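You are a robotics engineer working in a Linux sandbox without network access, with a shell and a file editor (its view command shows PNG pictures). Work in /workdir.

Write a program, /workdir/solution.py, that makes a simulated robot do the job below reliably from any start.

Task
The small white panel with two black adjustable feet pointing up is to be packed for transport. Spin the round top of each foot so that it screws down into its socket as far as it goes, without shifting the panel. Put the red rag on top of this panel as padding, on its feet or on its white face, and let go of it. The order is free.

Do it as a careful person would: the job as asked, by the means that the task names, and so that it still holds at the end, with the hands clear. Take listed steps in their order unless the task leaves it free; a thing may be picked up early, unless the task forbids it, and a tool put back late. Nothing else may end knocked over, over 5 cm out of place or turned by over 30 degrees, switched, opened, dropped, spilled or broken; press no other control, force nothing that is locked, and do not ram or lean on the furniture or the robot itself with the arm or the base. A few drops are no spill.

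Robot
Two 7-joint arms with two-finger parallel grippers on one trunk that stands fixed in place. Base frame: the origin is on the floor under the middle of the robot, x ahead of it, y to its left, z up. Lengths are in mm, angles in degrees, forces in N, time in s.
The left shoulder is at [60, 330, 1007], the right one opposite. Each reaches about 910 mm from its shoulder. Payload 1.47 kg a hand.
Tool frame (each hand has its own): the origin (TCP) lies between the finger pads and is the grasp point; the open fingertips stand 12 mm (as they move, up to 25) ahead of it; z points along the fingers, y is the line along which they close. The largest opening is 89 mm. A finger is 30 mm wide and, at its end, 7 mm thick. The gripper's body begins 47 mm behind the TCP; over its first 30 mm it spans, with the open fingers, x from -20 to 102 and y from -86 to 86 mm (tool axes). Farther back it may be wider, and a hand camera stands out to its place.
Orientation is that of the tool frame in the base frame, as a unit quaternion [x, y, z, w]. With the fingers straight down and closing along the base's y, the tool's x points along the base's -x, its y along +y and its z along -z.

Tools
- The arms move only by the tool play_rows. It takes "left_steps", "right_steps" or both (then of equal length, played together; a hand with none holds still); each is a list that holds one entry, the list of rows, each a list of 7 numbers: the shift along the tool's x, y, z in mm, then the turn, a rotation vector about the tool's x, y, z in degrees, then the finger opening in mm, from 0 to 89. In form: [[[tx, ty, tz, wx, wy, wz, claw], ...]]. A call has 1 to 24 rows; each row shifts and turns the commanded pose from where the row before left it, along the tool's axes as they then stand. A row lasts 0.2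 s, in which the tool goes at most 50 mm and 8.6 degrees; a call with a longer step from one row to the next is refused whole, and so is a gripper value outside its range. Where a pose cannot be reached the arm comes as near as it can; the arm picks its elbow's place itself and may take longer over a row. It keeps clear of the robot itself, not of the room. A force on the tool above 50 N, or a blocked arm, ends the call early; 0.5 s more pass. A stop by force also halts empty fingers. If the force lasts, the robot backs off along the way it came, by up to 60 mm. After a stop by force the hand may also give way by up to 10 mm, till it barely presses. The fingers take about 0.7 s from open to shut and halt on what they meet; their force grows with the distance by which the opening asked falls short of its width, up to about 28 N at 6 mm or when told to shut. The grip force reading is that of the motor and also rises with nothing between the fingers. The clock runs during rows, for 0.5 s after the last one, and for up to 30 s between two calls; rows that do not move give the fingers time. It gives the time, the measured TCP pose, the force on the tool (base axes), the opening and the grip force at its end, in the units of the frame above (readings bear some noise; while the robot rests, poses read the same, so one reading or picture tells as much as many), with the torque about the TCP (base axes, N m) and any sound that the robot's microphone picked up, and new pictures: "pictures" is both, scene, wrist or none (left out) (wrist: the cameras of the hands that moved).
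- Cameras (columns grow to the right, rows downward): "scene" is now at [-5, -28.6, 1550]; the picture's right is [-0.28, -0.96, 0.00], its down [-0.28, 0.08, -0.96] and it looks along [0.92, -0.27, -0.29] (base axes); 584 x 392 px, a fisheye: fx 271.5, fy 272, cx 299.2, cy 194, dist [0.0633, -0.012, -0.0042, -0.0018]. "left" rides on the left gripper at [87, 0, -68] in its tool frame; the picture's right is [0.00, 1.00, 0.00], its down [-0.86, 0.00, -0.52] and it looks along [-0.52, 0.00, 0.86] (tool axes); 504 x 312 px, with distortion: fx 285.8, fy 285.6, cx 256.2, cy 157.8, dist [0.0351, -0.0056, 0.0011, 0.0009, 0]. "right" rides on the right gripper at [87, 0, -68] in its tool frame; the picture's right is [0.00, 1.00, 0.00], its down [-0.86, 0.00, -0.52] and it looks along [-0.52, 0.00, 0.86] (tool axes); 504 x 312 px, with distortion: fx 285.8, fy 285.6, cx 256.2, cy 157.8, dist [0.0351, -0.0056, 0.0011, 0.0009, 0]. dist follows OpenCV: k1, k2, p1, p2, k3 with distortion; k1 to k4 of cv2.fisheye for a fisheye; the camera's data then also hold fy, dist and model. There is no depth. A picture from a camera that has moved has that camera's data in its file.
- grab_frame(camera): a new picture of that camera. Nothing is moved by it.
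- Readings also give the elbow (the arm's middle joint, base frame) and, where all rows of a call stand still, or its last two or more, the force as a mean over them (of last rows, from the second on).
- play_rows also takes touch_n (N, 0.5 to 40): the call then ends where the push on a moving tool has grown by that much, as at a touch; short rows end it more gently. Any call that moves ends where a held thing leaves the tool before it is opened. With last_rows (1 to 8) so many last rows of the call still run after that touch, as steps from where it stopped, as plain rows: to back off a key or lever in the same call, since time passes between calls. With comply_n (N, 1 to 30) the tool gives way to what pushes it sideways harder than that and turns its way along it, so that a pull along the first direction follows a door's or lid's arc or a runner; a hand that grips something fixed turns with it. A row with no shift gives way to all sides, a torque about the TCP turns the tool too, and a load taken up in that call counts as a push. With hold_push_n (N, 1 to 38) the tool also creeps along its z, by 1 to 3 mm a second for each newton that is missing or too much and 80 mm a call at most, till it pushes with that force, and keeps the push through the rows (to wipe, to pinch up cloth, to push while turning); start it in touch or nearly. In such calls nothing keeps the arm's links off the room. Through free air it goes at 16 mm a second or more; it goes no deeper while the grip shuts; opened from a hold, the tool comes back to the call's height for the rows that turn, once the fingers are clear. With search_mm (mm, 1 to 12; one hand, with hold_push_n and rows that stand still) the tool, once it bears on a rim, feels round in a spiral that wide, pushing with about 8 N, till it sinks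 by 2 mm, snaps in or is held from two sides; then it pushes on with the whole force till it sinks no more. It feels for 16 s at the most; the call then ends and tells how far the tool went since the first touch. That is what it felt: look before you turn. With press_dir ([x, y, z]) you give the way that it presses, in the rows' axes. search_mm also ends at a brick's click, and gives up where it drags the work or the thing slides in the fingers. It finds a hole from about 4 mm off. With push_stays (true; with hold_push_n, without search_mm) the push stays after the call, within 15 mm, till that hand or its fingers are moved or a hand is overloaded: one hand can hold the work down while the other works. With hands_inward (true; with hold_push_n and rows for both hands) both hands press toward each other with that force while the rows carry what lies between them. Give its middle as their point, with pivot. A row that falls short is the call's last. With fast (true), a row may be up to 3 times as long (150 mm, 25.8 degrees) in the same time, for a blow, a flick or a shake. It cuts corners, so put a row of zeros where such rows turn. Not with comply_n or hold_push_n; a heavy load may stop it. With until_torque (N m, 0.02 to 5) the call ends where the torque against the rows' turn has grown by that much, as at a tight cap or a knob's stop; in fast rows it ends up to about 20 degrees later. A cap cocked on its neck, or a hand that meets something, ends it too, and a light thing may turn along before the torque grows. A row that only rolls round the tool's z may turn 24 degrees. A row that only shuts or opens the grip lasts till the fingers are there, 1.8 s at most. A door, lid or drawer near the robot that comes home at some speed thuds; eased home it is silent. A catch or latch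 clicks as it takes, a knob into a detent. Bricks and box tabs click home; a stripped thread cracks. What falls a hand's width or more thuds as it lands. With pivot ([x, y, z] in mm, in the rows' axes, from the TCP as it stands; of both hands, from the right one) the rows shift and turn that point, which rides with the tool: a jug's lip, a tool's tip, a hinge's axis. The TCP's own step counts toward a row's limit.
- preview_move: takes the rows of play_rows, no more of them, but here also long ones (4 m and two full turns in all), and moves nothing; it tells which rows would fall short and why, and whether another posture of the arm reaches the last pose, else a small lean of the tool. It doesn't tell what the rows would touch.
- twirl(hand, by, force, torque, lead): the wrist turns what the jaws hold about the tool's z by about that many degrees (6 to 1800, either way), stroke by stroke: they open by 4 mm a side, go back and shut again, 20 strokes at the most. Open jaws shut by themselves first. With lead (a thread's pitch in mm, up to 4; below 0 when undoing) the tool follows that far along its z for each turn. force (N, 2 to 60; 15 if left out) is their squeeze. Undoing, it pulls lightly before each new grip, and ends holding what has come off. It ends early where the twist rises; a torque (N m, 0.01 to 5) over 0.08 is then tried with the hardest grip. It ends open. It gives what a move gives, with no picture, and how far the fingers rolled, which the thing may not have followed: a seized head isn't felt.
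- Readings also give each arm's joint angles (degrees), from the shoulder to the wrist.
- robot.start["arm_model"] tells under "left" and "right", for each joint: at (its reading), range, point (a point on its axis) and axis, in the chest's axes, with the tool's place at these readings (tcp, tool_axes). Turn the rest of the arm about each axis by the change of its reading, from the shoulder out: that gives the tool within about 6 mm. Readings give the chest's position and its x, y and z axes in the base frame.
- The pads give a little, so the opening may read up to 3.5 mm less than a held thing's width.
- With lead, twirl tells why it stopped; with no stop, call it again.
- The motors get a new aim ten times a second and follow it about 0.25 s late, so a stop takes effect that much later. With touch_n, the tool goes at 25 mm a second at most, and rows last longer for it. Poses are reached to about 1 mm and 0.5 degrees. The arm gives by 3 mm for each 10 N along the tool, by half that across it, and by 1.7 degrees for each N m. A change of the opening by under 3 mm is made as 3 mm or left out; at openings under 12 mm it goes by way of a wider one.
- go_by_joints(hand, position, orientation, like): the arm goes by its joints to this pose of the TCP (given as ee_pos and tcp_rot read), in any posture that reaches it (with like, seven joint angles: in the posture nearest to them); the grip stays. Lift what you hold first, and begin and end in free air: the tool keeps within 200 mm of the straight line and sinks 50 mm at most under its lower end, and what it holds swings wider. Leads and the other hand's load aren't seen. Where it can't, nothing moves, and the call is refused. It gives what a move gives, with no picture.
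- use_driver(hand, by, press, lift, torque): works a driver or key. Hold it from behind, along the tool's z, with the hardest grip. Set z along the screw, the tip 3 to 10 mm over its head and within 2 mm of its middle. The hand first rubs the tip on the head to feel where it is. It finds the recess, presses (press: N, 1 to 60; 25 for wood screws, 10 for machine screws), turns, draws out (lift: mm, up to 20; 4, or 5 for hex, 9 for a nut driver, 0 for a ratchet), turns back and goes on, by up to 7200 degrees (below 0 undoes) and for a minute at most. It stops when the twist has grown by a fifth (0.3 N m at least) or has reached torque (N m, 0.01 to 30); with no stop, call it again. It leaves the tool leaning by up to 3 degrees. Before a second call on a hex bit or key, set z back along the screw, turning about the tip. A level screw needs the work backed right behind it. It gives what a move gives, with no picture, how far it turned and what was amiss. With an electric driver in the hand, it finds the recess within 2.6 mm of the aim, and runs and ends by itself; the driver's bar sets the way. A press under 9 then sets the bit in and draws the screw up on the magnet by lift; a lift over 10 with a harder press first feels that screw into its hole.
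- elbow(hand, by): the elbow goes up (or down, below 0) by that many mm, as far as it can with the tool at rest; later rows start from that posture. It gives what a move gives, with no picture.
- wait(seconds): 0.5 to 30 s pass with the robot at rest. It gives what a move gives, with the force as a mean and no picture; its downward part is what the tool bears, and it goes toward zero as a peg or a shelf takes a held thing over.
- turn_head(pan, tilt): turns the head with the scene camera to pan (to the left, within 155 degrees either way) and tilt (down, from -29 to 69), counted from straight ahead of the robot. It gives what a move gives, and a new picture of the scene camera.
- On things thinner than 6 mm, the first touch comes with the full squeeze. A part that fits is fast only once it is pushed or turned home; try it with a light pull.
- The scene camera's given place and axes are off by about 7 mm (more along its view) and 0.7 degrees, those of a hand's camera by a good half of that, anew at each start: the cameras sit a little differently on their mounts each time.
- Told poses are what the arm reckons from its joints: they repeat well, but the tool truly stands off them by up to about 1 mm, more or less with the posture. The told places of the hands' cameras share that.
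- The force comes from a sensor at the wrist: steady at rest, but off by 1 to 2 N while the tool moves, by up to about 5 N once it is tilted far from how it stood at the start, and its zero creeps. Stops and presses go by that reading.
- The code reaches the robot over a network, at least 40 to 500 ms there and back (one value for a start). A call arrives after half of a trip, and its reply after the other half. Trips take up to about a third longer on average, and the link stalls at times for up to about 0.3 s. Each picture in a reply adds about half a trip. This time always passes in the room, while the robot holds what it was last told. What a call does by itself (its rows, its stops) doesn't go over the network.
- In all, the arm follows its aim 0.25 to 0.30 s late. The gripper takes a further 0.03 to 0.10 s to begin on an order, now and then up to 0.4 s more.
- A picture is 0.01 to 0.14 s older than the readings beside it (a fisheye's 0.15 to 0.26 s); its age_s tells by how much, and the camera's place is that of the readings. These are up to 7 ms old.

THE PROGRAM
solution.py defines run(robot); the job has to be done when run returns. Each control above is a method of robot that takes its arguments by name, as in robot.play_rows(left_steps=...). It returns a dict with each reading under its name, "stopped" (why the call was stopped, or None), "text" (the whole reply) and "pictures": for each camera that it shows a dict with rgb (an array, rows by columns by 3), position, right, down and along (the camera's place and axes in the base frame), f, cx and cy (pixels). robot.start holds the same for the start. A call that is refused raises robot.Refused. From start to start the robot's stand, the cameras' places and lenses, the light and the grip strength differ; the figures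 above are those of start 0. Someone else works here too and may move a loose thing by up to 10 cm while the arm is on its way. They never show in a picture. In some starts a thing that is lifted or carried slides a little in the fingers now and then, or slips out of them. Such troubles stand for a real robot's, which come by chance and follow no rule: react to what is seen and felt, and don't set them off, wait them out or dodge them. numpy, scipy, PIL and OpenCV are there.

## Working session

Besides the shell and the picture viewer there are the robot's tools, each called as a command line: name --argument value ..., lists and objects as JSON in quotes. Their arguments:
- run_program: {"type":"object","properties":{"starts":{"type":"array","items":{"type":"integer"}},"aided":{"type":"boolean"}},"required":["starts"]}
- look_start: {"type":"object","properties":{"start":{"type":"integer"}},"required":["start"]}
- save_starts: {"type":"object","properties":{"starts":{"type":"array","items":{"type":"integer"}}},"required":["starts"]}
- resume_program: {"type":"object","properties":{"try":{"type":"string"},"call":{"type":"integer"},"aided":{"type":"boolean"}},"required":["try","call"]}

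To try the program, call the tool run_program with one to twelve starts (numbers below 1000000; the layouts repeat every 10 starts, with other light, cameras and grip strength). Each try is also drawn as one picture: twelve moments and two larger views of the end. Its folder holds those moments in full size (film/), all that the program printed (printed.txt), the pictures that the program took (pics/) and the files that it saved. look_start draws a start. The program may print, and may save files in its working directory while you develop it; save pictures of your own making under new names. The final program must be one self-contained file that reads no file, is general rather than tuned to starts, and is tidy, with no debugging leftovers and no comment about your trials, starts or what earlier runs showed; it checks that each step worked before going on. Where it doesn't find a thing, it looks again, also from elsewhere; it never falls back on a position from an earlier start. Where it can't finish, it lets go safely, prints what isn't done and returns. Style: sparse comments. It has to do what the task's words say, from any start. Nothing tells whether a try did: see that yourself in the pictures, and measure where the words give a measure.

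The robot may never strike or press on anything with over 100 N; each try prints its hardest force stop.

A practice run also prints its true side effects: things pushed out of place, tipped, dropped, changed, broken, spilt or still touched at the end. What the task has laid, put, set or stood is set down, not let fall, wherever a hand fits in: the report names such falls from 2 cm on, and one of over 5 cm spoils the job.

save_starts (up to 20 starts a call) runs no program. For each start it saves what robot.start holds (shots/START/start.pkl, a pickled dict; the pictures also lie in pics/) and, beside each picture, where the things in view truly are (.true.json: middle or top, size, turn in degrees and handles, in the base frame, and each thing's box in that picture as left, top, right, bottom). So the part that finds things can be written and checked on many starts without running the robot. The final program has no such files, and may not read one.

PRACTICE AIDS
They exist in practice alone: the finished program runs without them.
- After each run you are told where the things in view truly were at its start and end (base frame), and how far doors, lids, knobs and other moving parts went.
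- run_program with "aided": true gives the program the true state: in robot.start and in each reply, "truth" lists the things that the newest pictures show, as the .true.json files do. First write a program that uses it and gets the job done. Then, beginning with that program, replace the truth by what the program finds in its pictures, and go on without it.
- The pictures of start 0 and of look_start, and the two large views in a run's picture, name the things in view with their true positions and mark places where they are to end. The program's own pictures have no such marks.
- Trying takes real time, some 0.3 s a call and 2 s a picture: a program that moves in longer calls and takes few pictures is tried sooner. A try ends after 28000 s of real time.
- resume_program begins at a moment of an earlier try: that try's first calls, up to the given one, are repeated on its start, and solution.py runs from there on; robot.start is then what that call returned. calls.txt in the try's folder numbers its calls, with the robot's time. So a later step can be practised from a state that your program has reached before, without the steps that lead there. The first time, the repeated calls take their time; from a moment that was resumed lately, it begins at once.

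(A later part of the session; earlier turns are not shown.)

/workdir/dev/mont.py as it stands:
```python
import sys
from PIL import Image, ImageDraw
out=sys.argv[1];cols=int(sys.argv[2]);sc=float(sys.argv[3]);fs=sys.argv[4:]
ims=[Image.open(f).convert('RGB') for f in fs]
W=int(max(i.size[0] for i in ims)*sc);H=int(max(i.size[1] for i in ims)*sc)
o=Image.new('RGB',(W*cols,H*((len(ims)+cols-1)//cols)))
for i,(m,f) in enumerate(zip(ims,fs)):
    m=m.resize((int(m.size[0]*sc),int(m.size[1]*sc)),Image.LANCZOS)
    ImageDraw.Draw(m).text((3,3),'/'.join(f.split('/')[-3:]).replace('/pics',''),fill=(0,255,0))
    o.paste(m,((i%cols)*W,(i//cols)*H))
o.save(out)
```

```bash
cd /workdir; d=$(ls -d runs/* | tail -1); echo $d; grep -v -E '^(left_|chest|head|right_|time)' $d/printed.txt | cut -c1-190
```

```text
runs/004_start1
right [ 629. -114. 1124.] err [-0.2  1.2  0.1] [ 0.3 -0.1 -0. ] [20.7, -2.0, 0.3, 111.0, -1.0, 30.9, 1.8] [99.1, -315.0, 1301.8] None
right [ 671.  -99. 1071.] err [ 0.2  0.1 -0. ] [-0.2  0.3  0. ] [20.4, 8.3, 0.4, 107.2, -1.6, 24.8, 1.9] [148.1, -296.9, 1289.0] None
right [ 670.  -86. 1071.] err [ 0.2 -0.5 -0. ] [ 0.1 -0.3 -0.3] [34.8, 12.9, -8.3, 97.9, -33.8, 40.8, 57.9] [159.9, -270.1, 1281.1] None
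right [ 678. -110. 1071.] err [-0.2  0.8  0.3] [-0.1 -0.1  0.3] [4.3, 12.6, 11.3, 98.5, 31.6, 39.5, -55.2] [172.9, -310.9, 1282.1] None
right [ 695.  -90. 1040.] err [-0.5  0.2  0.2] [ 0.4 -0.1 -0.1] [5.9, 17.7, 12.1, 96.9, 31.5, 35.2, -54.7] [196.1, -305.0, 1271.0] None
set 22.4 [ 695.4  -90.2 1039.5] yaw 50.3 F [0.2, -0.5, -0.1] T [0.07, 0.01, 0.05] w 80.0 0.0 [  6.  18.  12.  96.  30.  36. -54.] None
set 23.7 [ 694.9  -90.1 1040.1] yaw 50.2 F [0.4, -0.5, -0.1] T [0.08, 0.03, 0.06] w 80.0 0.1 [  6.  18.  12.  97.  31.  35. -55.] None
   TRUTH [('left adjus', [695.0, -90.0, 1040.0], 180.0), ('right adju', [865.0, -90.0, 1043.0], 270.0), ('upturned b', [780.0, -90.0, 963.0], 0.0)]
zero 25.1 [ 694.9  -90.2 1040.1] yaw 50.2 F [0.4, -0.5, 0.0] T [0.07, 0.04, 0.06] w 80.0 0.0 [  6.  18.  12.  97.  31.  35. -55.] None
shut 27.8 [ 695.1  -90.2 1040.9] yaw 50.0 F [1.7, -0.6, 2.0] T [0.08, 0.03, 0.04] w 53.6 28.3 [  6.  18.  12.  97.  31.  36. -55.] None
turn 33.0 [ 695.2  -90.3 1040.5] yaw 29.7 F [0.9, 0.3, 0.5] T [-0.24, 0.02, 0.04] w 53.6 28.0 [ 18.  15.   2. 103.  15.  23. -22.] None
turn 38.3 [ 695.3  -90.6 1040.1] yaw 9.4 F [-1.3, 0.2, -0.3] T [-0.29, -0.26, 0.02] w 53.6 28.0 [ 34.  15. -14. 103. -12.  23.  22.] None
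turn 44.3 [ 695.6  -90.5 1039.5] yaw -10.0 F [-1.3, -0.2, 0.1] T [-0.26, -0.01, 0.0] w 53.6 27.9 [ 46.  19. -24.  96. -26.  35.  52.] None
open 46.4 [ 695.6  -90.4 1039.9] yaw -9.6 F [-0.3, 0.1, 0.0] T [-0.01, -0.05, -0.01] w 80.0 0.1 [ 46.  19. -24.  97. -25.  35.  52.] None
set 49.0 [ 695.2  -89.7 1039.6] yaw 50.3 F [0.0, -0.3, 0.2] T [0.03, 0.0, 0.01] w 80.0 0.1 [  5.  18.  13.  97.  30.  35. -54.] None
set 50.3 [ 695.1  -90.8 1039.8] yaw 50.3 F [0.3, 0.0, 0.0] T [0.01, 0.04, 0.03] w 80.0 0.1 [  5.  18.  13.  97.  30.  35. -54.] None
   TRUTH [('left adjus', [695.0, -90.0, 1039.0], 120.0), ('right adju', [865.0, -90.0, 1043.0], 270.0), ('upturned b', [780.0, -90.0, 963.0], 0.0)]
zero 51.7 [ 695.1  -90.8 1039.7] yaw 50.3 F [0.1, -0.3, -0.1] T [0.05, 0.0, 0.02] w 80.0 0.0 [  5.  18.  13.  97.  30.  35. -54.] None
shut 54.2 [ 695.1  -90.7 1040.2] yaw 49.9 F [-0.4, 1.0, 1.2] T [0.02, -0.03, 0.05] w 53.6 28.0 [  5.  18.  13.  97.  31.  35. -54.] None
turn 62.3 [ 695.1  -90.6 1039.8] yaw 29.9 F [-0.2, -0.3, 0.1] T [0.04, 0.01, 0.04] w 53.6 27.8 [ 16.  15.   4. 104.  14.  23. -21.] None
turn 68.3 [ 695.5  -91.  1039.4] yaw 9.7 F [-0.8, 0.2, 0.0] T [0.02, -0.04, 0.01] w 53.6 28.5 [ 33.  15. -13. 103. -12.  23.  22.] None
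turn 73.7 [ 695.6  -91.1 1039.1] yaw -9.4 F [-0.1, -0.3, -0.2] T [-0.01, -0.15, 0.01] w 53.6 28.3 [ 44.  19. -22.  97. -26.  35.  52.] None
open 75.6 [ 695.1  -90.8 1039.1] yaw -9.3 F [-0.3, -0.1, 0.0] T [0.01, -0.04, 0.02] w 80.3 0.0 [ 44.  19. -22.  97. -26.  35.  52.] None
set 78.2 [ 695.6  -91.  1039.1] yaw 49.7 F [-0.1, -0.2, 0.1] T [0.03, 0.0, 0.02] w 80.3 0.1 [  4.  18.  14.  97.  30.  35. -54.] None
set 79.5 [ 695.7  -91.5 1039.2] yaw 50.1 F [0.3, -0.7, -0.2] T [0.1, 0.01, 0.07] w 80.3 0.1 [  4.  18.  15.  97.  30.  35. -54.] None
   TRUTH [('left adjus', [695.0, -91.0, 1037.0], 60.5), ('right adju', [865.0, -91.0, 1043.0], 270.0), ('upturned b', [780.0, -91.0, 963.0], 0.0)]
zero 81.0 [ 695.7  -91.5 1039.2] yaw 50.1 F [0.4, -0.3, 0.0] T [0.03, 0.05, 0.06] w 80.3 0.1 [  4.  18.  15.  97.  30.  35. -54.] None
shut 83.5 [ 695.8  -91.3 1039.7] yaw 50.2 F [1.0, 0.2, 1.3] T [0.07, 0.09, 0.06] w 53.2 28.0 [  4.  18.  15.  97.  30.  35. -54.] None
turn 90.3 [ 695.9  -91.4 1039.3] yaw 29.9 F [0.0, -0.1, 0.1] T [0.03, 0.01, 0.03] w 53.2 27.9 [ 15.  15.   5. 103.  14.  23. -21.] None
turn 96.8 [ 695.9  -91.4 1039. ] yaw 10.3 F [-1.0, -0.4, -1.7] T [0.06, -0.07, 0.05] w 53.2 28.1 [ 32.  15. -11. 103. -12.  23.  21.] None
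turn 102.1 [ 696.2  -91.6 1039.3] yaw -9.5 F [-1.5, 0.0, -1.1] T [0.04, -0.03, 0.07] w 53.2 28.0 [ 43.  19. -21.  96. -26.  35.  52.] None
open 103.9 [ 695.5  -91.7 1038.9] yaw -9.8 F [-0.2, 0.0, -0.2] T [0.01, -0.05, 0.01] w 80.0 0.0 [ 43.  19. -21.  97. -27.  35.  53.] None
set 106.6 [ 696.5  -91.2 1040.3] yaw 49.6 F [0.5, -0.9, 0.0] T [0.11, 0.05, 0.09] w 80.0 0.1 [  3.  18.  16.  97.  29.  34. -54.] None
set 107.8 [ 695.6  -91.4 1039.4] yaw 50.1 F [0.3, -1.1, 0.3] T [0.11, 0.05, 0.09] w 80.0 0.0 [  3.  18.  16.  97.  29.  35. -53.] None
   TRUTH [('left adjus', [695.0, -91.0, 1036.0], 0.2), ('right adju', [865.0, -91.0, 1043.0], 270.0), ('upturned b', [780.0, -91.0, 963.0], 0.0)]
zero 109.2 [ 695.5  -91.4 1039.4] yaw 50.1 F [0.3, -0.8, 0.2] T [0.09, 0.04, 0.07] w 80.0 0.0 [  3.  18.  16.  97.  29.  35. -53.] None
shut 111.8 [ 695.6  -91.4 1039.7] yaw 50.1 F [0.7, -0.8, 1.4] T [0.07, 0.07, 0.06] w 53.6 27.9 [  3.  18.  16.  97.  29.  35. -53.] None
turn 112.9 [ 695.6  -91.4 1039.7] yaw 49.7 F [1.1, -0.5, 1.4] T [0.08, 0.03, 0.1] w 53.6 28.3 [  3.  18.  16.  97.  29.  35. -53.] stopped in row 3 (right hand): the torque grew by the amoun
 [695.6, -91.4, 1039.7]
right joints allow a turn about the tool's z of: [240.0, -170.0]
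stopped in row 3 (right hand): the torque grew by the amount asked; the commanded pose is now the measured one
after 114.1 [ 695.6  -91.4 1039.7] yaw 49.7 F [0.8, -0.6, 0.9] T [0.08, 0.01, 0.05] w 53.6 28.1 [  3.  18.  16.  97.  29.  35. -53.] None
turn 115.1 [ 695.5  -91.2 1039.8] yaw 49.5 F [1.0, -0.8, 0.4] T [0.12, 0.06, 0.08] w 53.6 27.8 [  3.  18.  16.  97.  29.  35. -52.] stopped in row 2 (right hand): the torque grew by the amou
 -91.2, 1039.8]
right joints allow a turn about the tool's z of: [240.0, -170.0]
stopped in row 2 (right hand): the torque grew by the amount asked; the commanded pose is now the measured one
after 116.4 [ 695.5  -91.3 1039.7] yaw 49.5 F [0.2, -0.6, 0.1] T [0.13, 0.01, 0.02] w 53.6 28.4 [  3.  18.  16.  97.  29.  35. -52.] None
turn 117.5 [ 695.5  -91.2 1039.7] yaw 49.0 F [0.2, -0.5, -0.1] T [0.1, 0.01, 0.03] w 53.2 28.4 [  3.  18.  15.  97.  28.  34. -52.] stopped in row 3 (right hand): the torque grew by the amou
 [695.5, -91.2, 1039.7]
right joints allow a turn about the tool's z of: [230.0, -170.0]
stopped in row 3 (right hand): the torque grew by the amount asked; the commanded pose is now the measured one
after 118.8 [ 695.5  -91.2 1039.7] yaw 49.0 F [0.4, -0.7, 0.2] T [0.11, 0.03, 0.06] w 53.2 27.7 [  3.  18.  15.  97.  28.  34. -52.] None
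turn 119.8 [ 695.5  -90.9 1039.7] yaw 48.5 F [0.4, -0.3, 0.0] T [0.08, 0.04, 0.05] w 53.2 27.6 [  3.  18.  15.  97.  28.  34. -51.] stopped in row 3 (right hand): the torque grew by the amou
: [695.5, -90.9, 1039.7]
right joints allow a turn about the tool's z of: [230.0, -170.0]
stopped in row 3 (right hand): the torque grew by the amount asked; the commanded pose is now the measured one
after 121.1 [ 695.4  -90.9 1039.7] yaw 48.5 F [0.3, -0.5, 0.2] T [0.13, 0.04, 0.08] w 53.2 27.7 [  3.  18.  15.  97.  28.  34. -51.] None
turn 122.2 [ 695.4  -90.7 1039.8] yaw 48.1 F [0.1, -0.5, -0.1] T [0.13, -0.01, 0.11] w 53.2 27.9 [  4.  18.  15.  98.  28.  34. -51.] stopped in row 3 (right hand): the torque grew by the am
95.4, -90.7, 1039.8]
right joints allow a turn about the tool's z of: [230.0, -170.0]
stopped in row 3 (right hand): the torque grew by the amount asked; the commanded pose is now the measured one
after 123.4 [ 695.4  -90.7 1039.8] yaw 48.1 F [0.5, -0.5, -0.1] T [0.14, 0.01, 0.02] w 53.2 27.6 [  4.  18.  15.  98.  28.  34. -51.] None
turn 124.5 [ 695.3  -90.5 1039.8] yaw 47.8 F [0.2, -0.3, 0.0] T [0.08, -0.01, 0.03] w 53.2 27.6 [  4.  18.  15.  98.  28.  33. -50.] stopped in row 3 (right hand): the torque grew by the amo
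 [695.3, -90.5, 1039.8]
right joints allow a turn about the tool's z of: [230.0, -170.0]
stopped in row 3 (right hand): the torque grew by the amount asked; the commanded pose is now the measured one
after 125.7 [ 695.3  -90.5 1039.8] yaw 47.8 F [0.4, -0.2, 0.1] T [0.11, 0.04, 0.05] w 53.2 27.8 [  4.  18.  15.  98.  28.  33. -50.] None
turn 126.8 [ 695.2  -90.3 1039.8] yaw 47.4 F [0.5, -0.5, 0.2] T [0.11, 0.04, 0.07] w 53.2 27.4 [  4.  18.  15.  98.  28.  33. -50.] stopped in row 3 (right hand): the torque grew by the amou
[695.2, -90.3, 1039.8]
right joints allow a turn about the tool's z of: [230.0, -170.0]
stopped in row 3 (right hand): the torque grew by the amount asked; the commanded pose is now the measured one
after 128.0 [ 695.2  -90.3 1039.8] yaw 47.4 F [0.3, -0.6, 0.4] T [0.11, 0.03, 0.05] w 53.2 28.0 [  4.  18.  15.  98.  28.  33. -50.] None
turn 129.1 [ 695.1  -90.1 1039.6] yaw 47.2 F [0.6, -0.3, 0.3] T [0.09, 0.03, 0.07] w 53.2 28.1 [  4.  18.  15.  98.  28.  33. -49.] stopped in row 3 (right hand): the torque grew by the amou
[695.1, -90.1, 1039.6]
right joints allow a turn about the tool's z of: [230.0, -180.0]
stopped in row 3 (right hand): the torque grew by the amount asked; the commanded pose is now the measured one
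after 130.3 [ 695.1  -90.1 1039.6] yaw 47.2 F [0.5, -0.3, 0.3] T [0.1, 0.02, 0.05] w 53.2 28.3 [  4.  18.  15.  98.  28.  33. -49.] None
turn 131.4 [ 695.1  -89.9 1039.6] yaw 46.7 F [-0.2, -0.4, 0.3] T [0.12, -0.05, 0.03] w 53.2 28.0 [  4.  17.  15.  98.  27.  32. -49.] stopped in row 3 (right hand): the torque grew by the am
95.1, -89.9, 1039.6]
right joints allow a turn about the tool's z of: [230.0, -180.0]
stopped in row 3 (right hand): the torque grew by the amount asked; the commanded pose is now the measured one
after 132.6 [ 695.1  -89.9 1039.6] yaw 46.7 F [0.2, -0.3, 0.0] T [0.13, -0.03, 0.04] w 53.2 28.0 [  4.  17.  15.  98.  27.  32. -49.] None
turn 133.6 [ 695.1  -89.9 1039.6] yaw 46.6 F [0.2, -0.7, 0.1] T [0.11, 0.0, 0.08] w 53.2 27.6 [  4.  17.  15.  98.  27.  32. -48.] stopped in row 2 (right hand): the torque grew by the amoun
 [695.1, -89.9, 1039.6]
right joints allow a turn about the tool's z of: [230.0, -180.0]
stopped in row 2 (right hand): the torque grew by the amount asked; the commanded pose is now the measured one
after 134.9 [ 695.1  -89.9 1039.6] yaw 46.6 F [0.2, -0.8, 0.1] T [0.09, -0.01, 0.05] w 53.2 28.2 [  4.  17.  15.  98.  27.  32. -48.] None
turn 135.9 [ 695.   -89.7 1039.6] yaw 46.5 F [0.0, -0.8, 0.1] T [0.12, 0.0, 0.06] w 53.2 27.8 [  4.  17.  15.  98.  27.  32. -48.] stopped in row 2 (right hand): the torque grew by the amoun
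: [695.0, -89.7, 1039.6]
right joints allow a turn about the tool's z of: [230.0, -180.0]
stopped in row 2 (right hand): the torque grew by the amount asked; the commanded pose is now the measured one
after 137.1 [ 695.   -89.7 1039.6] yaw 46.5 F [0.0, -0.5, 0.1] T [0.09, 0.01, 0.05] w 53.2 28.4 [  4.  17.  15.  98.  27.  32. -48.] None
turn 138.1 [ 694.9  -89.7 1039.6] yaw 46.3 F [0.0, -0.6, 0.2] T [0.08, 0.01, 0.06] w 53.2 28.0 [  4.  17.  15.  98.  27.  32. -48.] stopped in row 2 (right hand): the torque grew by the amou
[694.9, -89.7, 1039.6]
right joints allow a turn about the tool's z of: [230.0, -180.0]
stopped in row 2 (right hand): the torque grew by the amount asked; the commanded pose is now the measured one
after 139.4 [ 694.9  -89.7 1039.6] yaw 46.3 F [0.2, -0.8, 0.3] T [0.11, 0.02, 0.07] w 53.2 27.9 [  4.  17.  15.  98.  27.  32. -48.] None
turn 140.4 [ 694.9  -89.7 1039.6] yaw 46.2 F [-0.1, -0.6, 0.3] T [0.07, 0.01, 0.06] w 53.2 27.5 [  4.  17.  15.  98.  27.  32. -48.] stopped in row 2 (right hand): the torque grew by the amo
694.9, -89.7, 1039.6]
right joints allow a turn about the tool's z of: [230.0, -180.0]
stopped in row 2 (right hand): the torque grew by the amount asked; the commanded pose is now the measured one
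after 141.6 [ 694.9  -89.7 1039.6] yaw 46.2 F [0.0, -0.6, 0.1] T [0.08, 0.0, 0.04] w 53.2 27.8 [  4.  17.  15.  98.  27.  32. -48.] None
turn 142.6 [ 694.7  -89.3 1039.6] yaw 46.2 F [-0.2, -0.5, 0.3] T [0.09, 0.0, 0.03] w 53.2 28.3 [  4.  17.  15.  98.  27.  32. -48.] stopped in row 2 (right hand): the torque grew by the amou
 -89.3, 1039.6]
right joints allow a turn about the tool's z of: [230.0, -180.0]
stopped in row 2 (right hand): the torque grew by the amount asked; the commanded pose is now the measured one
after 143.9 [ 694.7  -89.3 1039.6] yaw 46.2 F [0.1, -0.1, 0.2] T [0.13, 0.04, 0.07] w 53.2 27.9 [  4.  17.  15.  98.  27.  32. -48.] None
turn 145.0 [ 694.6  -89.1 1039.6] yaw 45.6 F [-0.2, -0.4, 0.2] T [0.13, -0.01, 0.08] w 53.2 28.3 [  5.  17.  14.  99.  26.  32. -47.] stopped in row 3 (right hand): the torque grew by the am
94.6, -89.1, 1039.6]
right joints allow a turn about the tool's z of: [230.0, -180.0]
stopped in row 3 (right hand): the torque grew by the amount asked; the commanded pose is now the measured one
after 146.2 [ 694.6  -89.1 1039.6] yaw 45.6 F [-0.1, -0.5, 0.1] T [0.16, 0.0, 0.06] w 53.2 27.7 [  5.  17.  14.  99.  26.  32. -47.] None
turn 147.3 [ 694.6  -89.  1039.6] yaw 45.2 F [0.2, -0.9, 0.0] T [0.13, 0.01, 0.09] w 53.2 27.7 [  5.  17.  14.  99.  26.  31. -46.] stopped in row 3 (right hand): the torque grew by the amou
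[694.6, -89.0, 1039.6]
right joints allow a turn about the tool's z of: [230.0, -180.0]
stopped in row 3 (right hand): the torque grew by the amount asked; the commanded pose is now the measured one
after 148.6 [ 694.6  -89.  1039.6] yaw 45.1 F [0.3, -1.1, -0.2] T [0.13, 0.0, 0.07] w 53.2 27.7 [  5.  17.  14.  99.  26.  31. -46.] None
turn 149.5 [ 694.6  -88.9 1039.6] yaw 45.1 F [0.7, -1.2, 0.1] T [0.12, 0.09, 0.12] w 53.2 27.6 [  5.  17.  14.  99.  26.  31. -46.] stopped in row 2 (right hand): the torque grew by the amou
 [694.6, -88.9, 1039.6]
right joints allow a turn about the tool's z of: [230.0, -180.0]
stopped in row 2 (right hand): the torque grew by the amount asked; the commanded pose is now the measured one
after 150.8 [ 694.6  -88.9 1039.6] yaw 45.1 F [0.2, -0.8, 0.2] T [0.1, 0.04, 0.06] w 53.2 27.7 [  5.  17.  14.  99.  26.  31. -46.] None
turn 151.8 [ 694.4  -88.5 1039.7] yaw 44.9 F [0.2, -0.6, 0.2] T [0.09, 0.04, 0.07] w 53.2 27.9 [  5.  17.  14.  99.  26.  31. -46.] stopped in row 3 (right hand): the torque grew by the amou
, -88.5, 1039.7]
right joints allow a turn about the tool's z of: [230.0, -180.0]
stopped in row 3 (right hand): the torque grew by the amount asked; the commanded pose is now the measured one
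after 153.1 [ 694.4  -88.5 1039.7] yaw 44.9 F [0.2, 0.0, 0.2] T [0.12, 0.04, 0.08] w 53.2 27.9 [  5.  17.  14.  99.  26.  31. -46.] None
turn 154.2 [ 694.4  -88.4 1039.7] yaw 44.4 F [0.5, -0.3, 0.1] T [0.12, 0.05, 0.08] w 53.2 27.7 [  5.  17.  14.  99.  26.  31. -45.] stopped in row 3 (right hand): the torque grew by the amou
[694.4, -88.4, 1039.7]
right joints allow a turn about the tool's z of: [230.0, -180.0]
stopped in row 3 (right hand): the torque grew by the amount asked; the commanded pose is now the measured one
after 155.4 [ 694.4  -88.3 1039.7] yaw 44.4 F [0.6, -0.7, -0.1] T [0.13, 0.04, 0.09] w 53.2 28.1 [  5.  17.  14.  99.  26.  31. -45.] None
< truncated lines 135-9991 >
...2  -29.3 1028.3] yaw -4.4 F [0.7, -2.4, -0.5] T [0.3, 0.07, 0.22] w 52.8 27.8 [ 34.  18.  -3.  97. -38.  36.  67.] None
turn 4692.0 [ 667.2  -29.3 1028.3] yaw -4.2 F [0.9, -2.1, -0.9] T [0.27, 0.04, 0.22] w 52.8 28.2 [ 34.  18.  -3.  97. -38.  36.  67.] stopped in row 2 (right hand): the torque grew by the am
7.2, -29.3, 1028.3]
right joints allow a turn about the tool's z of: [160.0, -250.0]
stopped in row 2 (right hand): the torque grew by the amount asked; the commanded pose is now the measured one
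after 4693.3 [ 667.2  -29.3 1028.3] yaw -4.2 F [0.8, -2.0, -0.5] T [0.25, 0.07, 0.2] w 52.8 27.2 [ 34.  18.  -3.  97. -38.  36.  67.] None
turn 4694.3 [ 667.2  -29.3 1028.3] yaw -4.2 F [0.8, -2.1, -0.7] T [0.27, 0.06, 0.2] w 52.8 28.0 [ 34.  18.  -3.  97. -38.  36.  67.] stopped in row 2 (right hand): the torque grew by the amo
67.2, -29.3, 1028.3]
right joints allow a turn about the tool's z of: [160.0, -250.0]
stopped in row 2 (right hand): the torque grew by the amount asked; the commanded pose is now the measured one
after 4695.6 [ 667.2  -29.3 1028.3] yaw -4.2 F [0.6, -2.1, -0.8] T [0.27, 0.02, 0.21] w 52.8 27.4 [ 34.  18.  -3.  97. -38.  36.  67.] None
turn 4696.6 [ 667.2  -29.3 1028.3] yaw -4.4 F [0.4, -2.3, -0.8] T [0.3, 0.07, 0.21] w 52.8 28.1 [ 34.  18.  -3.  97. -38.  36.  67.] stopped in row 3 (right hand): the torque grew by the amo
28.3]
right joints allow a turn about the tool's z of: [160.0, -250.0]
stopped in row 3 (right hand): the torque grew by the amount asked; the commanded pose is now the measured one
after 4697.8 [ 667.2  -29.3 1028.3] yaw -4.4 F [0.5, -2.3, -0.9] T [0.29, 0.0, 0.22] w 52.8 27.9 [ 34.  18.  -3.  97. -38.  36.  67.] None
turn 4699.0 [ 667.2  -29.3 1028.3] yaw -4.2 F [0.6, -2.2, -0.7] T [0.28, 0.02, 0.23] w 52.8 27.7 [ 34.  18.  -3.  97. -38.  36.  67.] stopped in row 2 (right hand): the torque grew by the am
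7.2, -29.3, 1028.3]
right joints allow a turn about the tool's z of: [160.0, -250.0]
stopped in row 2 (right hand): the torque grew by the amount asked; the commanded pose is now the measured one
after 4700.2 [ 667.2  -29.3 1028.3] yaw -4.2 F [0.5, -2.5, -0.8] T [0.31, 0.0, 0.26] w 52.8 28.1 [ 34.  18.  -3.  97. -38.  36.  67.] None
open 4701.5 [ 667.2  -29.3 1028.3] yaw -4.2 F [0.9, -2.1, -0.7] T [0.25, 0.06, 0.21] w 80.0 0.1 [ 34.  18.  -3.  97. -38.  36.  67.] None
   TRUTH [('left adjus', [666.0, -29.0, 1033.0], 2.8), ('right adju', [603.0, -187.0, 1022.0], 267.1), ('upturned b', [649.0, -105.0, 953.0], -111.0)]
right [ 596.  -24. 1112.] err [-0.3 -0.  -0.2] [-0.1  0.  -0.1] [36.7, 4.6, 0.0, 101.5, -35.5, 47.1, 65.6] [121.0, -284.8, 1295.0] None
right [ 782. -115. 1141.] err [1.1 0.9 0.7] [-0.1  0.2 -0. ] [10.6, 23.3, 7.3, 83.1, -5.4, 22.1, 2.9] [219.9, -292.8, 1256.2] None
right [ 782. -115. 1111.] err [-0.3 -0.7 -0.8] [-0.  -0.  -0.1] [10.7, 23.5, 6.7, 88.0, -5.9, 16.7, 3.5] [221.0, -293.0, 1255.0] None
right [ 835.  -99. 1068.] err [0.7 0.2 0.9] [-0.  -0.2  0.4] [12.0, 37.6, 6.2, 73.1, -6.7, 17.3, 3.0] [274.0, -278.9, 1206.9] None
right [ 834.  -88. 1068.] err [-0.7  0.4  0.1] [ 0.4  0.  -0.2] [32.6, 41.1, -20.1, 67.2, -16.4, 26.3, 38.2] [263.2, -220.8, 1195.0] None
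right [ 840. -109. 1068.] err [ 0.1  0.8 -0.9] [-0.3  0.  -0.2] [-6.4, 43.8, 31.4, 66.9, 2.6, 25.9, -30.9] [296.9, -328.9, 1188.0] None
right [ 865.  -90. 1043.] err [-0.3 -0.4 -0.2] [-0.3  0.1  0.4] [-1.2, 52.5, 29.2, 55.0, 0.5, 28.5, -30.5] [321.0, -310.0, 1149.0] None
set 4715.9 [ 864.3  -90.  1043.1] yaw 37.1 F [0.9, -2.7, -0.8] T [0.33, 0.02, 0.33] w 80.0 0.0 [ -1.  52.  29.  56.   1.  28. -30.] None
set 4717.9 [ 865.5  -89.9 1044.1] yaw 37.1 F [1.1, -2.8, -0.7] T [0.32, 0.06, 0.36] w 80.0 0.1 [ -1.  52.  29.  55.   1.  28. -30.] None
   TRUTH [('left adjus', [666.0, -29.0, 1033.0], 2.8), ('right adju', [603.0, -187.0, 1022.0], 267.1), ('upturned b', [649.0, -105.0, 953.0], -111.0)]
zero 4719.4 [ 865.4  -89.9 1044.1] yaw 37.1 F [1.2, -3.0, -0.7] T [0.35, 0.08, 0.39] w 80.0 0.1 [ -1.  52.  29.  55.   1.  28. -30.] None
shut 4722.0 [ 865.4  -89.9 1044.2] yaw 37.1 F [1.3, -2.9, -0.8] T [0.34, 0.07, 0.38] w 40.0 0.0 [ -1.  52.  29.  55.   1.  28. -30.] None
turn 4727.2 [ 865.8  -89.8 1043.9] yaw 23.2 F [0.9, -2.2, -1.2] T [0.29, -0.03, 0.29] w 40.0 0.1 [ 8. 48. 13. 61. -4. 20. -8.] None
turn 4733.3 [ 865.8  -90.  1043.9] yaw 9.2 F [0.7, -2.2, -1.0] T [0.25, -0.04, 0.29] w 40.0 0.0 [21. 47. -6. 61. -8. 21. 16.] None
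turn 4739.0 [ 866.   -89.7 1043.7] yaw -3.2 F [0.7, -2.1, -0.9] T [0.2, -0.01, 0.25] w 40.0 0.1 [ 29.  51. -19.  54. -12.  29.  34.] None
open 4740.2 [ 866.   -89.7 1043.7] yaw -3.2 F [0.7, -2.0, -0.7] T [0.19, 0.01, 0.24] w 80.0 0.1 [ 29.  51. -19.  54. -12.  29.  34.] None
set 4742.9 [ 865.7  -90.1 1044. ] yaw 37.3 F [1.4, -2.5, -1.0] T [0.32, 0.06, 0.35] w 80.0 0.1 [ -1.  53.  29.  54.   1.  29. -30.] None
set 4744.3 [ 866.6  -90.  1043.8] yaw 36.7 F [1.1, -2.8, -1.2] T [0.36, 0.0, 0.35] w 80.0 0.1 [ -0.  53.  28.  54.   1.  29. -30.] None
   TRUTH [('left adjus', [666.0, -29.0, 1033.0], 2.8), ('right adju', [603.0, -187.0, 1022.0], 267.1), ('upturned b', [649.0, -105.0, 953.0], -111.0)]
zero 4745.7 [ 866.6  -90.  1043.9] yaw 36.7 F [1.1, -2.9, -1.2] T [0.36, 0.0, 0.36] w 80.0 0.1 [ -0.  53.  28.  54.   1.  29. -30.] None
shut 4748.3 [ 866.6  -90.  1043.8] yaw 36.7 F [1.2, -2.7, -0.9] T [0.33, 0.04, 0.35] w 40.0 0.1 [ -0.  53.  28.  54.   1.  29. -30.] None
turn 4753.5 [ 866.3  -89.3 1043.7] yaw 23.3 F [0.9, -2.6, -0.9] T [0.29, 0.01, 0.34] w 40.0 0.0 [ 8. 48. 13. 60. -3. 21. -8.] None
turn 4758.9 [ 866.7  -89.6 1043.7] yaw 9.1 F [1.2, -2.7, -1.0] T [0.28, 0.01, 0.34] w 40.0 0.0 [21. 48. -6. 60. -8. 21. 16.] None
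turn 4764.1 [ 866.   -89.6 1043.6] yaw -3.1 F [1.2, -2.4, -0.8] T [0.23, 0.03, 0.29] w 40.0 0.1 [ 30.  51. -20.  55. -12.  28.  35.] None
open 4765.4 [ 866.   -89.6 1043.6] yaw -3.1 F [0.9, -2.6, -0.7] T [0.24, 0.01, 0.31] w 80.0 0.1 [ 30.  51. -20.  55. -12.  28.  35.] None
set 4768.0 [ 866.4  -89.6 1043.4] yaw 37.1 F [1.3, -2.4, -1.1] T [0.32, 0.04, 0.33] w 80.0 0.0 [ -0.  53.  28.  54.   1.  29. -30.] None
set 4769.3 [ 866.2  -89.5 1043.8] yaw 37.0 F [1.4, -2.8, -1.1] T [0.36, 0.04, 0.38] w 80.0 0.1 [ -1.  52.  29.  55.   2.  28. -31.] None
   TRUTH [('left adjus', [666.0, -29.0, 1033.0], 2.8), ('right adju', [603.0, -187.0, 1022.0], 267.1), ('upturned b', [649.0, -105.0, 953.0], -111.0)]
zero 4770.7 [ 866.2  -89.5 1043.9] yaw 37.0 F [1.2, -2.8, -1.0] T [0.34, 0.03, 0.36] w 80.0 0.1 [ -1.  52.  29.  55.   2.  28. -31.] None
shut 4773.2 [ 866.2  -89.5 1043.9] yaw 37.0 F [1.3, -2.8, -1.3] T [0.37, 0.02, 0.38] w 40.0 0.0 [ -1.  52.  29.  55.   2.  28. -31.] None
turn 4778.5 [ 866.1  -89.5 1043.8] yaw 23.1 F [1.1, -2.9, -0.9] T [0.33, 0.03, 0.37] w 40.0 0.0 [ 9. 48. 12. 60. -3. 21. -8.] None
turn 4783.7 [ 866.3  -89.7 1043.5] yaw 9.4 F [0.6, -2.5, -1.1] T [0.27, -0.05, 0.31] w 40.0 0.0 [21. 48. -6. 60. -8. 21. 15.] None
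turn 4788.6 [ 866.1  -89.6 1043.7] yaw -3.1 F [0.8, -2.5, -0.8] T [0.24, 0.0, 0.31] w 40.0 0.0 [ 29.  51. -20.  54. -11.  29.  34.] None
open 4790.0 [ 866.1  -89.6 1043.7] yaw -3.3 F [1.1, -2.3, -0.8] T [0.22, 0.02, 0.27] w 80.0 0.1 [ 29.  51. -20.  54. -11.  29.  34.] None
set 4792.7 [ 865.5  -90.  1043.4] yaw 36.7 F [1.5, -2.6, -0.8] T [0.32, 0.08, 0.37] w 80.0 0.0 [ -1.  52.  28.  55.   2.  28. -30.] None
set 4794.0 [ 866.8  -89.1 1043.9] yaw 37.3 F [1.1, -2.5, -1.1] T [0.33, 0.02, 0.34] w 80.0 0.0 [ -0.  53.  28.  53.   2.  30. -30.] None
   TRUTH [('left adjus', [666.0, -29.0, 1033.0], 2.8), ('right adju', [603.0, -187.0, 1022.0], 267.1), ('upturned b', [649.0, -105.0, 953.0], -111.0)]
zero 4795.4 [ 866.8  -89.  1043.9] yaw 37.3 F [1.2, -2.9, -0.9] T [0.36, 0.04, 0.37] w 80.0 0.1 [ -0.  53.  28.  53.   2.  30. -30.] None
shut 4797.9 [ 866.8  -89.  1043.9] yaw 37.3 F [1.4, -2.8, -0.8] T [0.33, 0.08, 0.38] w 40.0 0.1 [ -0.  53.  28.  53.   2.  30. -30.] None
turn 4803.2 [ 866.4  -89.6 1044.3] yaw 23.2 F [1.0, -2.6, -0.9] T [0.3, 0.03, 0.35] w 40.0 0.1 [ 9. 48. 12. 60. -2. 21. -8.] None
turn 4808.8 [ 867.   -89.3 1044.4] yaw 9.5 F [0.6, -2.1, -0.9] T [0.22, -0.04, 0.27] w 40.0 0.1 [21. 48. -6. 60. -7. 21. 15.] None
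turn 4815.2 [ 866.6  -89.4 1044. ] yaw -3.0 F [0.9, -2.0, -0.8] T [0.2, 0.02, 0.25] w 40.0 0.1 [ 29.  51. -20.  54. -11.  28.  34.] None
open 4816.5 [ 866.6  -89.5 1044.1] yaw -3.0 F [0.7, -2.4, -0.5] T [0.22, 0.04, 0.29] w 80.0 0.1 [ 29.  51. -20.  54. -11.  28.  34.] None
set 4819.2 [ 866.6  -89.2 1043.8] yaw 36.8 F [1.3, -2.8, -0.8] T [0.33, 0.06, 0.37] w 80.0 0.0 [  0.  53.  27.  54.   2.  29. -30.] None
set 4820.4 [ 867.1  -89.4 1044.4] yaw 37.1 F [1.2, -2.6, -1.1] T [0.34, 0.02, 0.35] w 80.0 0.0 [ -0.  53.  28.  54.   2.  28. -31.] None
   TRUTH [('left adjus', [666.0, -29.0, 1033.0], 2.8), ('right adju', [603.0, -187.0, 1022.0], 267.1), ('upturned b', [649.0, -105.0, 953.0], -111.0)]
zero 4821.8 [ 866.7  -89.4 1044.7] yaw 37.1 F [1.5, -2.3, -0.7] T [0.28, 0.08, 0.34] w 80.0 0.1 [ -0.  53.  28.  54.   2.  28. -31.] None
shut 4824.3 [ 866.7  -89.4 1044.7] yaw 37.1 F [1.4, -2.7, -0.9] T [0.33, 0.06, 0.37] w 40.0 0.1 [ -0.  53.  28.  54.   2.  28. -31.] None
turn 4829.6 [ 866.2  -89.1 1044.5] yaw 23.2 F [1.2, -2.9, -1.0] T [0.34, 0.02, 0.39] w 39.6 0.0 [ 9. 48. 12. 60. -2. 21. -9.] None
turn 4834.9 [ 866.8  -89.4 1044.5] yaw 9.1 F [0.9, -2.0, -0.5] T [0.21, 0.04, 0.26] w 40.0 0.1 [21. 48. -7. 59. -7. 22. 15.] None
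turn 4840.5 [ 866.9  -89.6 1044. ] yaw -2.8 F [0.6, -2.3, -0.7] T [0.23, -0.02, 0.28] w 40.0 0.1 [ 29.  51. -20.  54. -11.  28.  34.] None
open 4841.8 [ 866.9  -89.6 1044.1] yaw -2.8 F [0.8, -2.3, -0.9] T [0.22, -0.02, 0.27] w 79.6 0.0 [ 29.  51. -20.  54. -11.  28.  34.] None
set 4844.4 [ 866.6  -89.2 1044.1] yaw 36.6 F [1.6, -3.1, -0.8] T [0.36, 0.1, 0.42] w 79.6 0.1 [  0.  53.  27.  54.   2.  29. -30.] None
set 4845.7 [ 867.4  -89.8 1043.9] yaw 37.2 F [1.2, -2.5, -0.9] T [0.31, 0.04, 0.32] w 80.0 0.1 [ -0.  53.  28.  54.   2.  29. -31.] None
   TRUTH [('left adjus', [666.0, -29.0, 1033.0], 2.8), ('right adju', [603.0, -187.0, 1022.0], 267.1), ('upturned b', [649.0, -105.0, 953.0], -111.0)]
zero 4847.1 [ 867.4  -89.7 1044.2] yaw 37.2 F [1.2, -2.7, -0.8] T [0.32, 0.06, 0.35] w 80.0 0.0 [ -0.  53.  28.  54.   2.  29. -31.] None
shut 4849.4 [ 867.4  -89.7 1044.3] yaw 37.2 F [1.4, -2.6, -0.7] T [0.31, 0.09, 0.35] w 40.0 0.0 [ -0.  53.  28.  54.   2.  29. -31.] None
turn 4855.1 [ 867.   -89.6 1044.6] yaw 23.1 F [1.3, -2.5, -0.7] T [0.28, 0.07, 0.35] w 40.0 0.1 [ 9. 48. 12. 60. -2. 21. -9.] None
turn 4860.7 [ 867.   -89.6 1044.6] yaw 9.2 F [0.9, -2.3, -0.9] T [0.25, 0.0, 0.3] w 40.0 0.1 [21. 48. -7. 60. -7. 22. 15.] None
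turn 4865.6 [ 866.6  -89.7 1044.4] yaw -3.0 F [0.6, -2.2, -0.9] T [0.22, -0.03, 0.27] w 40.0 0.0 [ 30.  51. -20.  54. -11.  29.  34.] None
open 4866.8 [ 866.6  -89.7 1044.4] yaw -3.0 F [0.7, -2.3, -1.0] T [0.22, -0.04, 0.27] w 79.6 0.0 [ 29.  51. -20.  54. -11.  29.  34.] None
set 4869.5 [ 866.6  -89.8 1044.5] yaw 36.7 F [1.3, -3.0, -0.6] T [0.33, 0.09, 0.38] w 79.6 0.0 [ -0.  52.  28.  54.   2.  28. -31.] None
set 4870.8 [ 866.7  -89.8 1044.3] yaw 37.2 F [1.2, -2.6, -1.0] T [0.33, 0.04, 0.34] w 80.0 0.1 [ -0.  53.  28.  54.   2.  29. -31.] None
   TRUTH [('left adjus', [666.0, -29.0, 1033.0], 2.8), ('right adju', [603.0, -187.0, 1022.0], 267.1), ('upturned b', [649.0, -105.0, 953.0], -111.0)]
zero 4872.2 [ 866.7  -89.8 1044.4] yaw 37.2 F [1.0, -2.9, -1.0] T [0.35, 0.01, 0.35] w 80.0 0.1 [ -0.  53.  28.  54.   2.  29. -31.] None
shut 4874.8 [ 866.7  -89.7 1044.3] yaw 37.2 F [1.1, -2.7, -0.9] T [0.33, 0.04, 0.34] w 40.0 0.1 [ -0.  53.  28.  54.   2.  29. -31.] None
turn 4880.0 [ 866.9  -89.4 1044.3] yaw 23.2 F [1.2, -2.5, -0.7] T [0.28, 0.05, 0.34] w 40.0 0.0 [ 9. 48. 12. 60. -2. 21. -9.] None
turn 4885.3 [ 866.7  -89.1 1044.5] yaw 9.1 F [1.2, -2.4, -0.9] T [0.25, 0.01, 0.3] w 40.0 0.1 [21. 48. -7. 60. -7. 21. 15.] None
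turn 4890.5 [ 867.   -89.6 1044.7] yaw -2.7 F [1.0, -2.3, -0.7] T [0.22, 0.03, 0.27] w 40.0 0.1 [ 29.  51. -20.  54. -10.  29.  33.] None
open 4891.8 [ 867.   -89.6 1044.7] yaw -2.7 F [0.9, -2.7, -0.8] T [0.26, 0.0, 0.32] w 79.6 0.0 [ 29.  51. -20.  54. -10.  29.  33.] None
set 4894.4 [ 867.3  -89.7 1044.5] yaw 36.6 F [1.1, -2.8, -1.2] T [0.35, 0.01, 0.36] w 80.0 0.1 [  0.  53.  27.  54.   2.  29. -30.] None
set 4895.7 [ 866.3  -90.  1044.1] yaw 37.3 F [1.1, -2.7, -0.9] T [0.33, 0.03, 0.35] w 80.0 0.1 [ -0.  52.  28.  54.   3.  28. -31.] None
   TRUTH [('left adjus', [666.0, -29.0, 1033.0], 2.8), ('right adju', [603.0, -187.0, 1022.0], 267.1), ('upturned b', [649.0, -105.0, 953.0], -111.0)]
zero 4897.1 [ 866.3  -90.  1044.1] yaw 37.3 F [1.2, -2.9, -1.3] T [0.38, 0.0, 0.38] w 80.0 0.1 [ -0.  52.  28.  54.   3.  28. -31.] None
shut 4899.7 [ 866.3  -90.  1044. ] yaw 37.4 F [1.4, -2.8, -0.8] T [0.34, 0.06, 0.37] w 40.0 0.0 [ -0.  52.  28.  54.   3.  28. -31.] None
turn 4904.9 [ 866.4  -89.9 1044.4] yaw 23.4 F [1.1, -2.3, -0.9] T [0.27, 0.02, 0.31] w 39.6 0.0 [ 9. 48. 12. 60. -1. 21. -9.] None
turn 4910.2 [ 866.7  -89.7 1044.6] yaw 9.4 F [1.1, -2.3, -0.7] T [0.24, 0.03, 0.3] w 40.0 0.0 [21. 48. -7. 60. -7. 22. 15.] None
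turn 4915.4 [ 866.7  -90.  1044.1] yaw -2.8 F [0.9, -2.2, -0.8] T [0.21, 0.02, 0.27] w 40.0 0.0 [ 30.  51. -21.  55. -10.  28.  34.] None
open 4916.7 [ 866.7  -90.  1044.2] yaw -2.8 F [1.4, -1.9, -0.4] T [0.18, 0.1, 0.23] w 79.6 0.0 [ 30.  51. -21.  55. -10.  28.  34.] None
set 4919.3 [ 866.1  -89.7 1044.7] yaw 36.6 F [1.2, -2.8, -1.0] T [0.35, 0.04, 0.37] w 80.0 0.0 [  0.  52.  27.  54.   2.  29. -31.] None
set 4920.6 [ 867.2  -89.6 1043.6] yaw 37.0 F [1.3, -2.4, -0.9] T [0.3, 0.06, 0.33] w 80.0 0.1 [ -0.  53.  27.  54.   3.  28. -31.] None
   TRUTH [('left adjus', [666.0, -29.0, 1033.0], 2.8), ('right adju', [603.0, -187.0, 1022.0], 267.1), ('upturned b', [649.0, -105.0, 953.0], -111.0)]
zero 4922.0 [ 867.2  -89.6 1043.6] yaw 37.0 F [1.3, -2.3, -0.7] T [0.27, 0.08, 0.33] w 80.0 0.0 [ -0.  53.  27.  54.   3.  28. -31.] None
shut 4924.6 [ 867.2  -89.6 1043.6] yaw 37.0 F [1.3, -2.3, -0.6] T [0.27, 0.09, 0.32] w 40.0 0.1 [ -0.  53.  27.  54.   3.  28. -31.] None
turn 4930.7 [ 866.8  -89.9 1044.1] yaw 23.1 F [1.3, -2.5, -0.8] T [0.28, 0.05, 0.34] w 40.0 0.1 [ 9. 48. 12. 60. -2. 21. -9.] None
turn 4936.3 [ 867.3  -89.8 1043.9] yaw 9.3 F [1.1, -2.3, -0.7] T [0.24, 0.04, 0.29] w 40.0 0.1 [21. 48. -7. 60. -6. 21. 15.] None
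turn 4942.4 [ 867.1  -89.8 1043.9] yaw -3.2 F [1.0, -2.3, -0.5] T [0.23, 0.05, 0.29] w 39.6 0.0 [ 30.  52. -20.  54. -10.  29.  33.] None
open 4943.6 [ 867.1  -89.8 1044. ] yaw -3.2 F [0.8, -2.3, -0.5] T [0.23, 0.04, 0.28] w 79.6 0.0 [ 30.  52. -20.  54. -10.  29.  33.] None
   TRUTH [('left adjus', [666.0, -29.0, 1033.0], 2.8), ('right adju', [603.0, -187.0, 1022.0], 267.1), ('upturned b', [649.0, -105.0, 953.0], -111.0)]
right [ 781.  -85. 1112.] err [ 0.1 -0.3 -1.5] [0. 0. 0.] [42.0, 29.4, -27.0, 79.8, -18.0, 26.9, 39.2] [212.9, -224.1, 1239.0] None
```

```bash
cd /workdir/runs/004_start1/pics; ls *.png | head -14 | tr '\n' ' '; python3 /workdir/dev/mont.py /workdir/m.png 3 1.0 $(ls *.png | head -12 | tail -9); sed -n 1,12p ../calls.txt
```

```text
000_left.png 000_right.png 000_scene.png 004_scene.png 005_right.png 006_left.png 008_right.png 009_right.png 011_right.png 012_right.png 017_right.png 032_right.png 046_right.png 060_right.png 1 3.8 s go_by_joints
2 7.0 s go_by_joints
3 8.3 s turn_head
4 8.5 s grab_frame
5 8.6 s grab_frame
6 11.2 s go_by_joints
7 12.9 s play_rows
8 14.1 s play_rows
9 16.2 s play_rows
10 19.7 s play_rows
11 21.2 s play_rows
12 22.4 s play_rows
```

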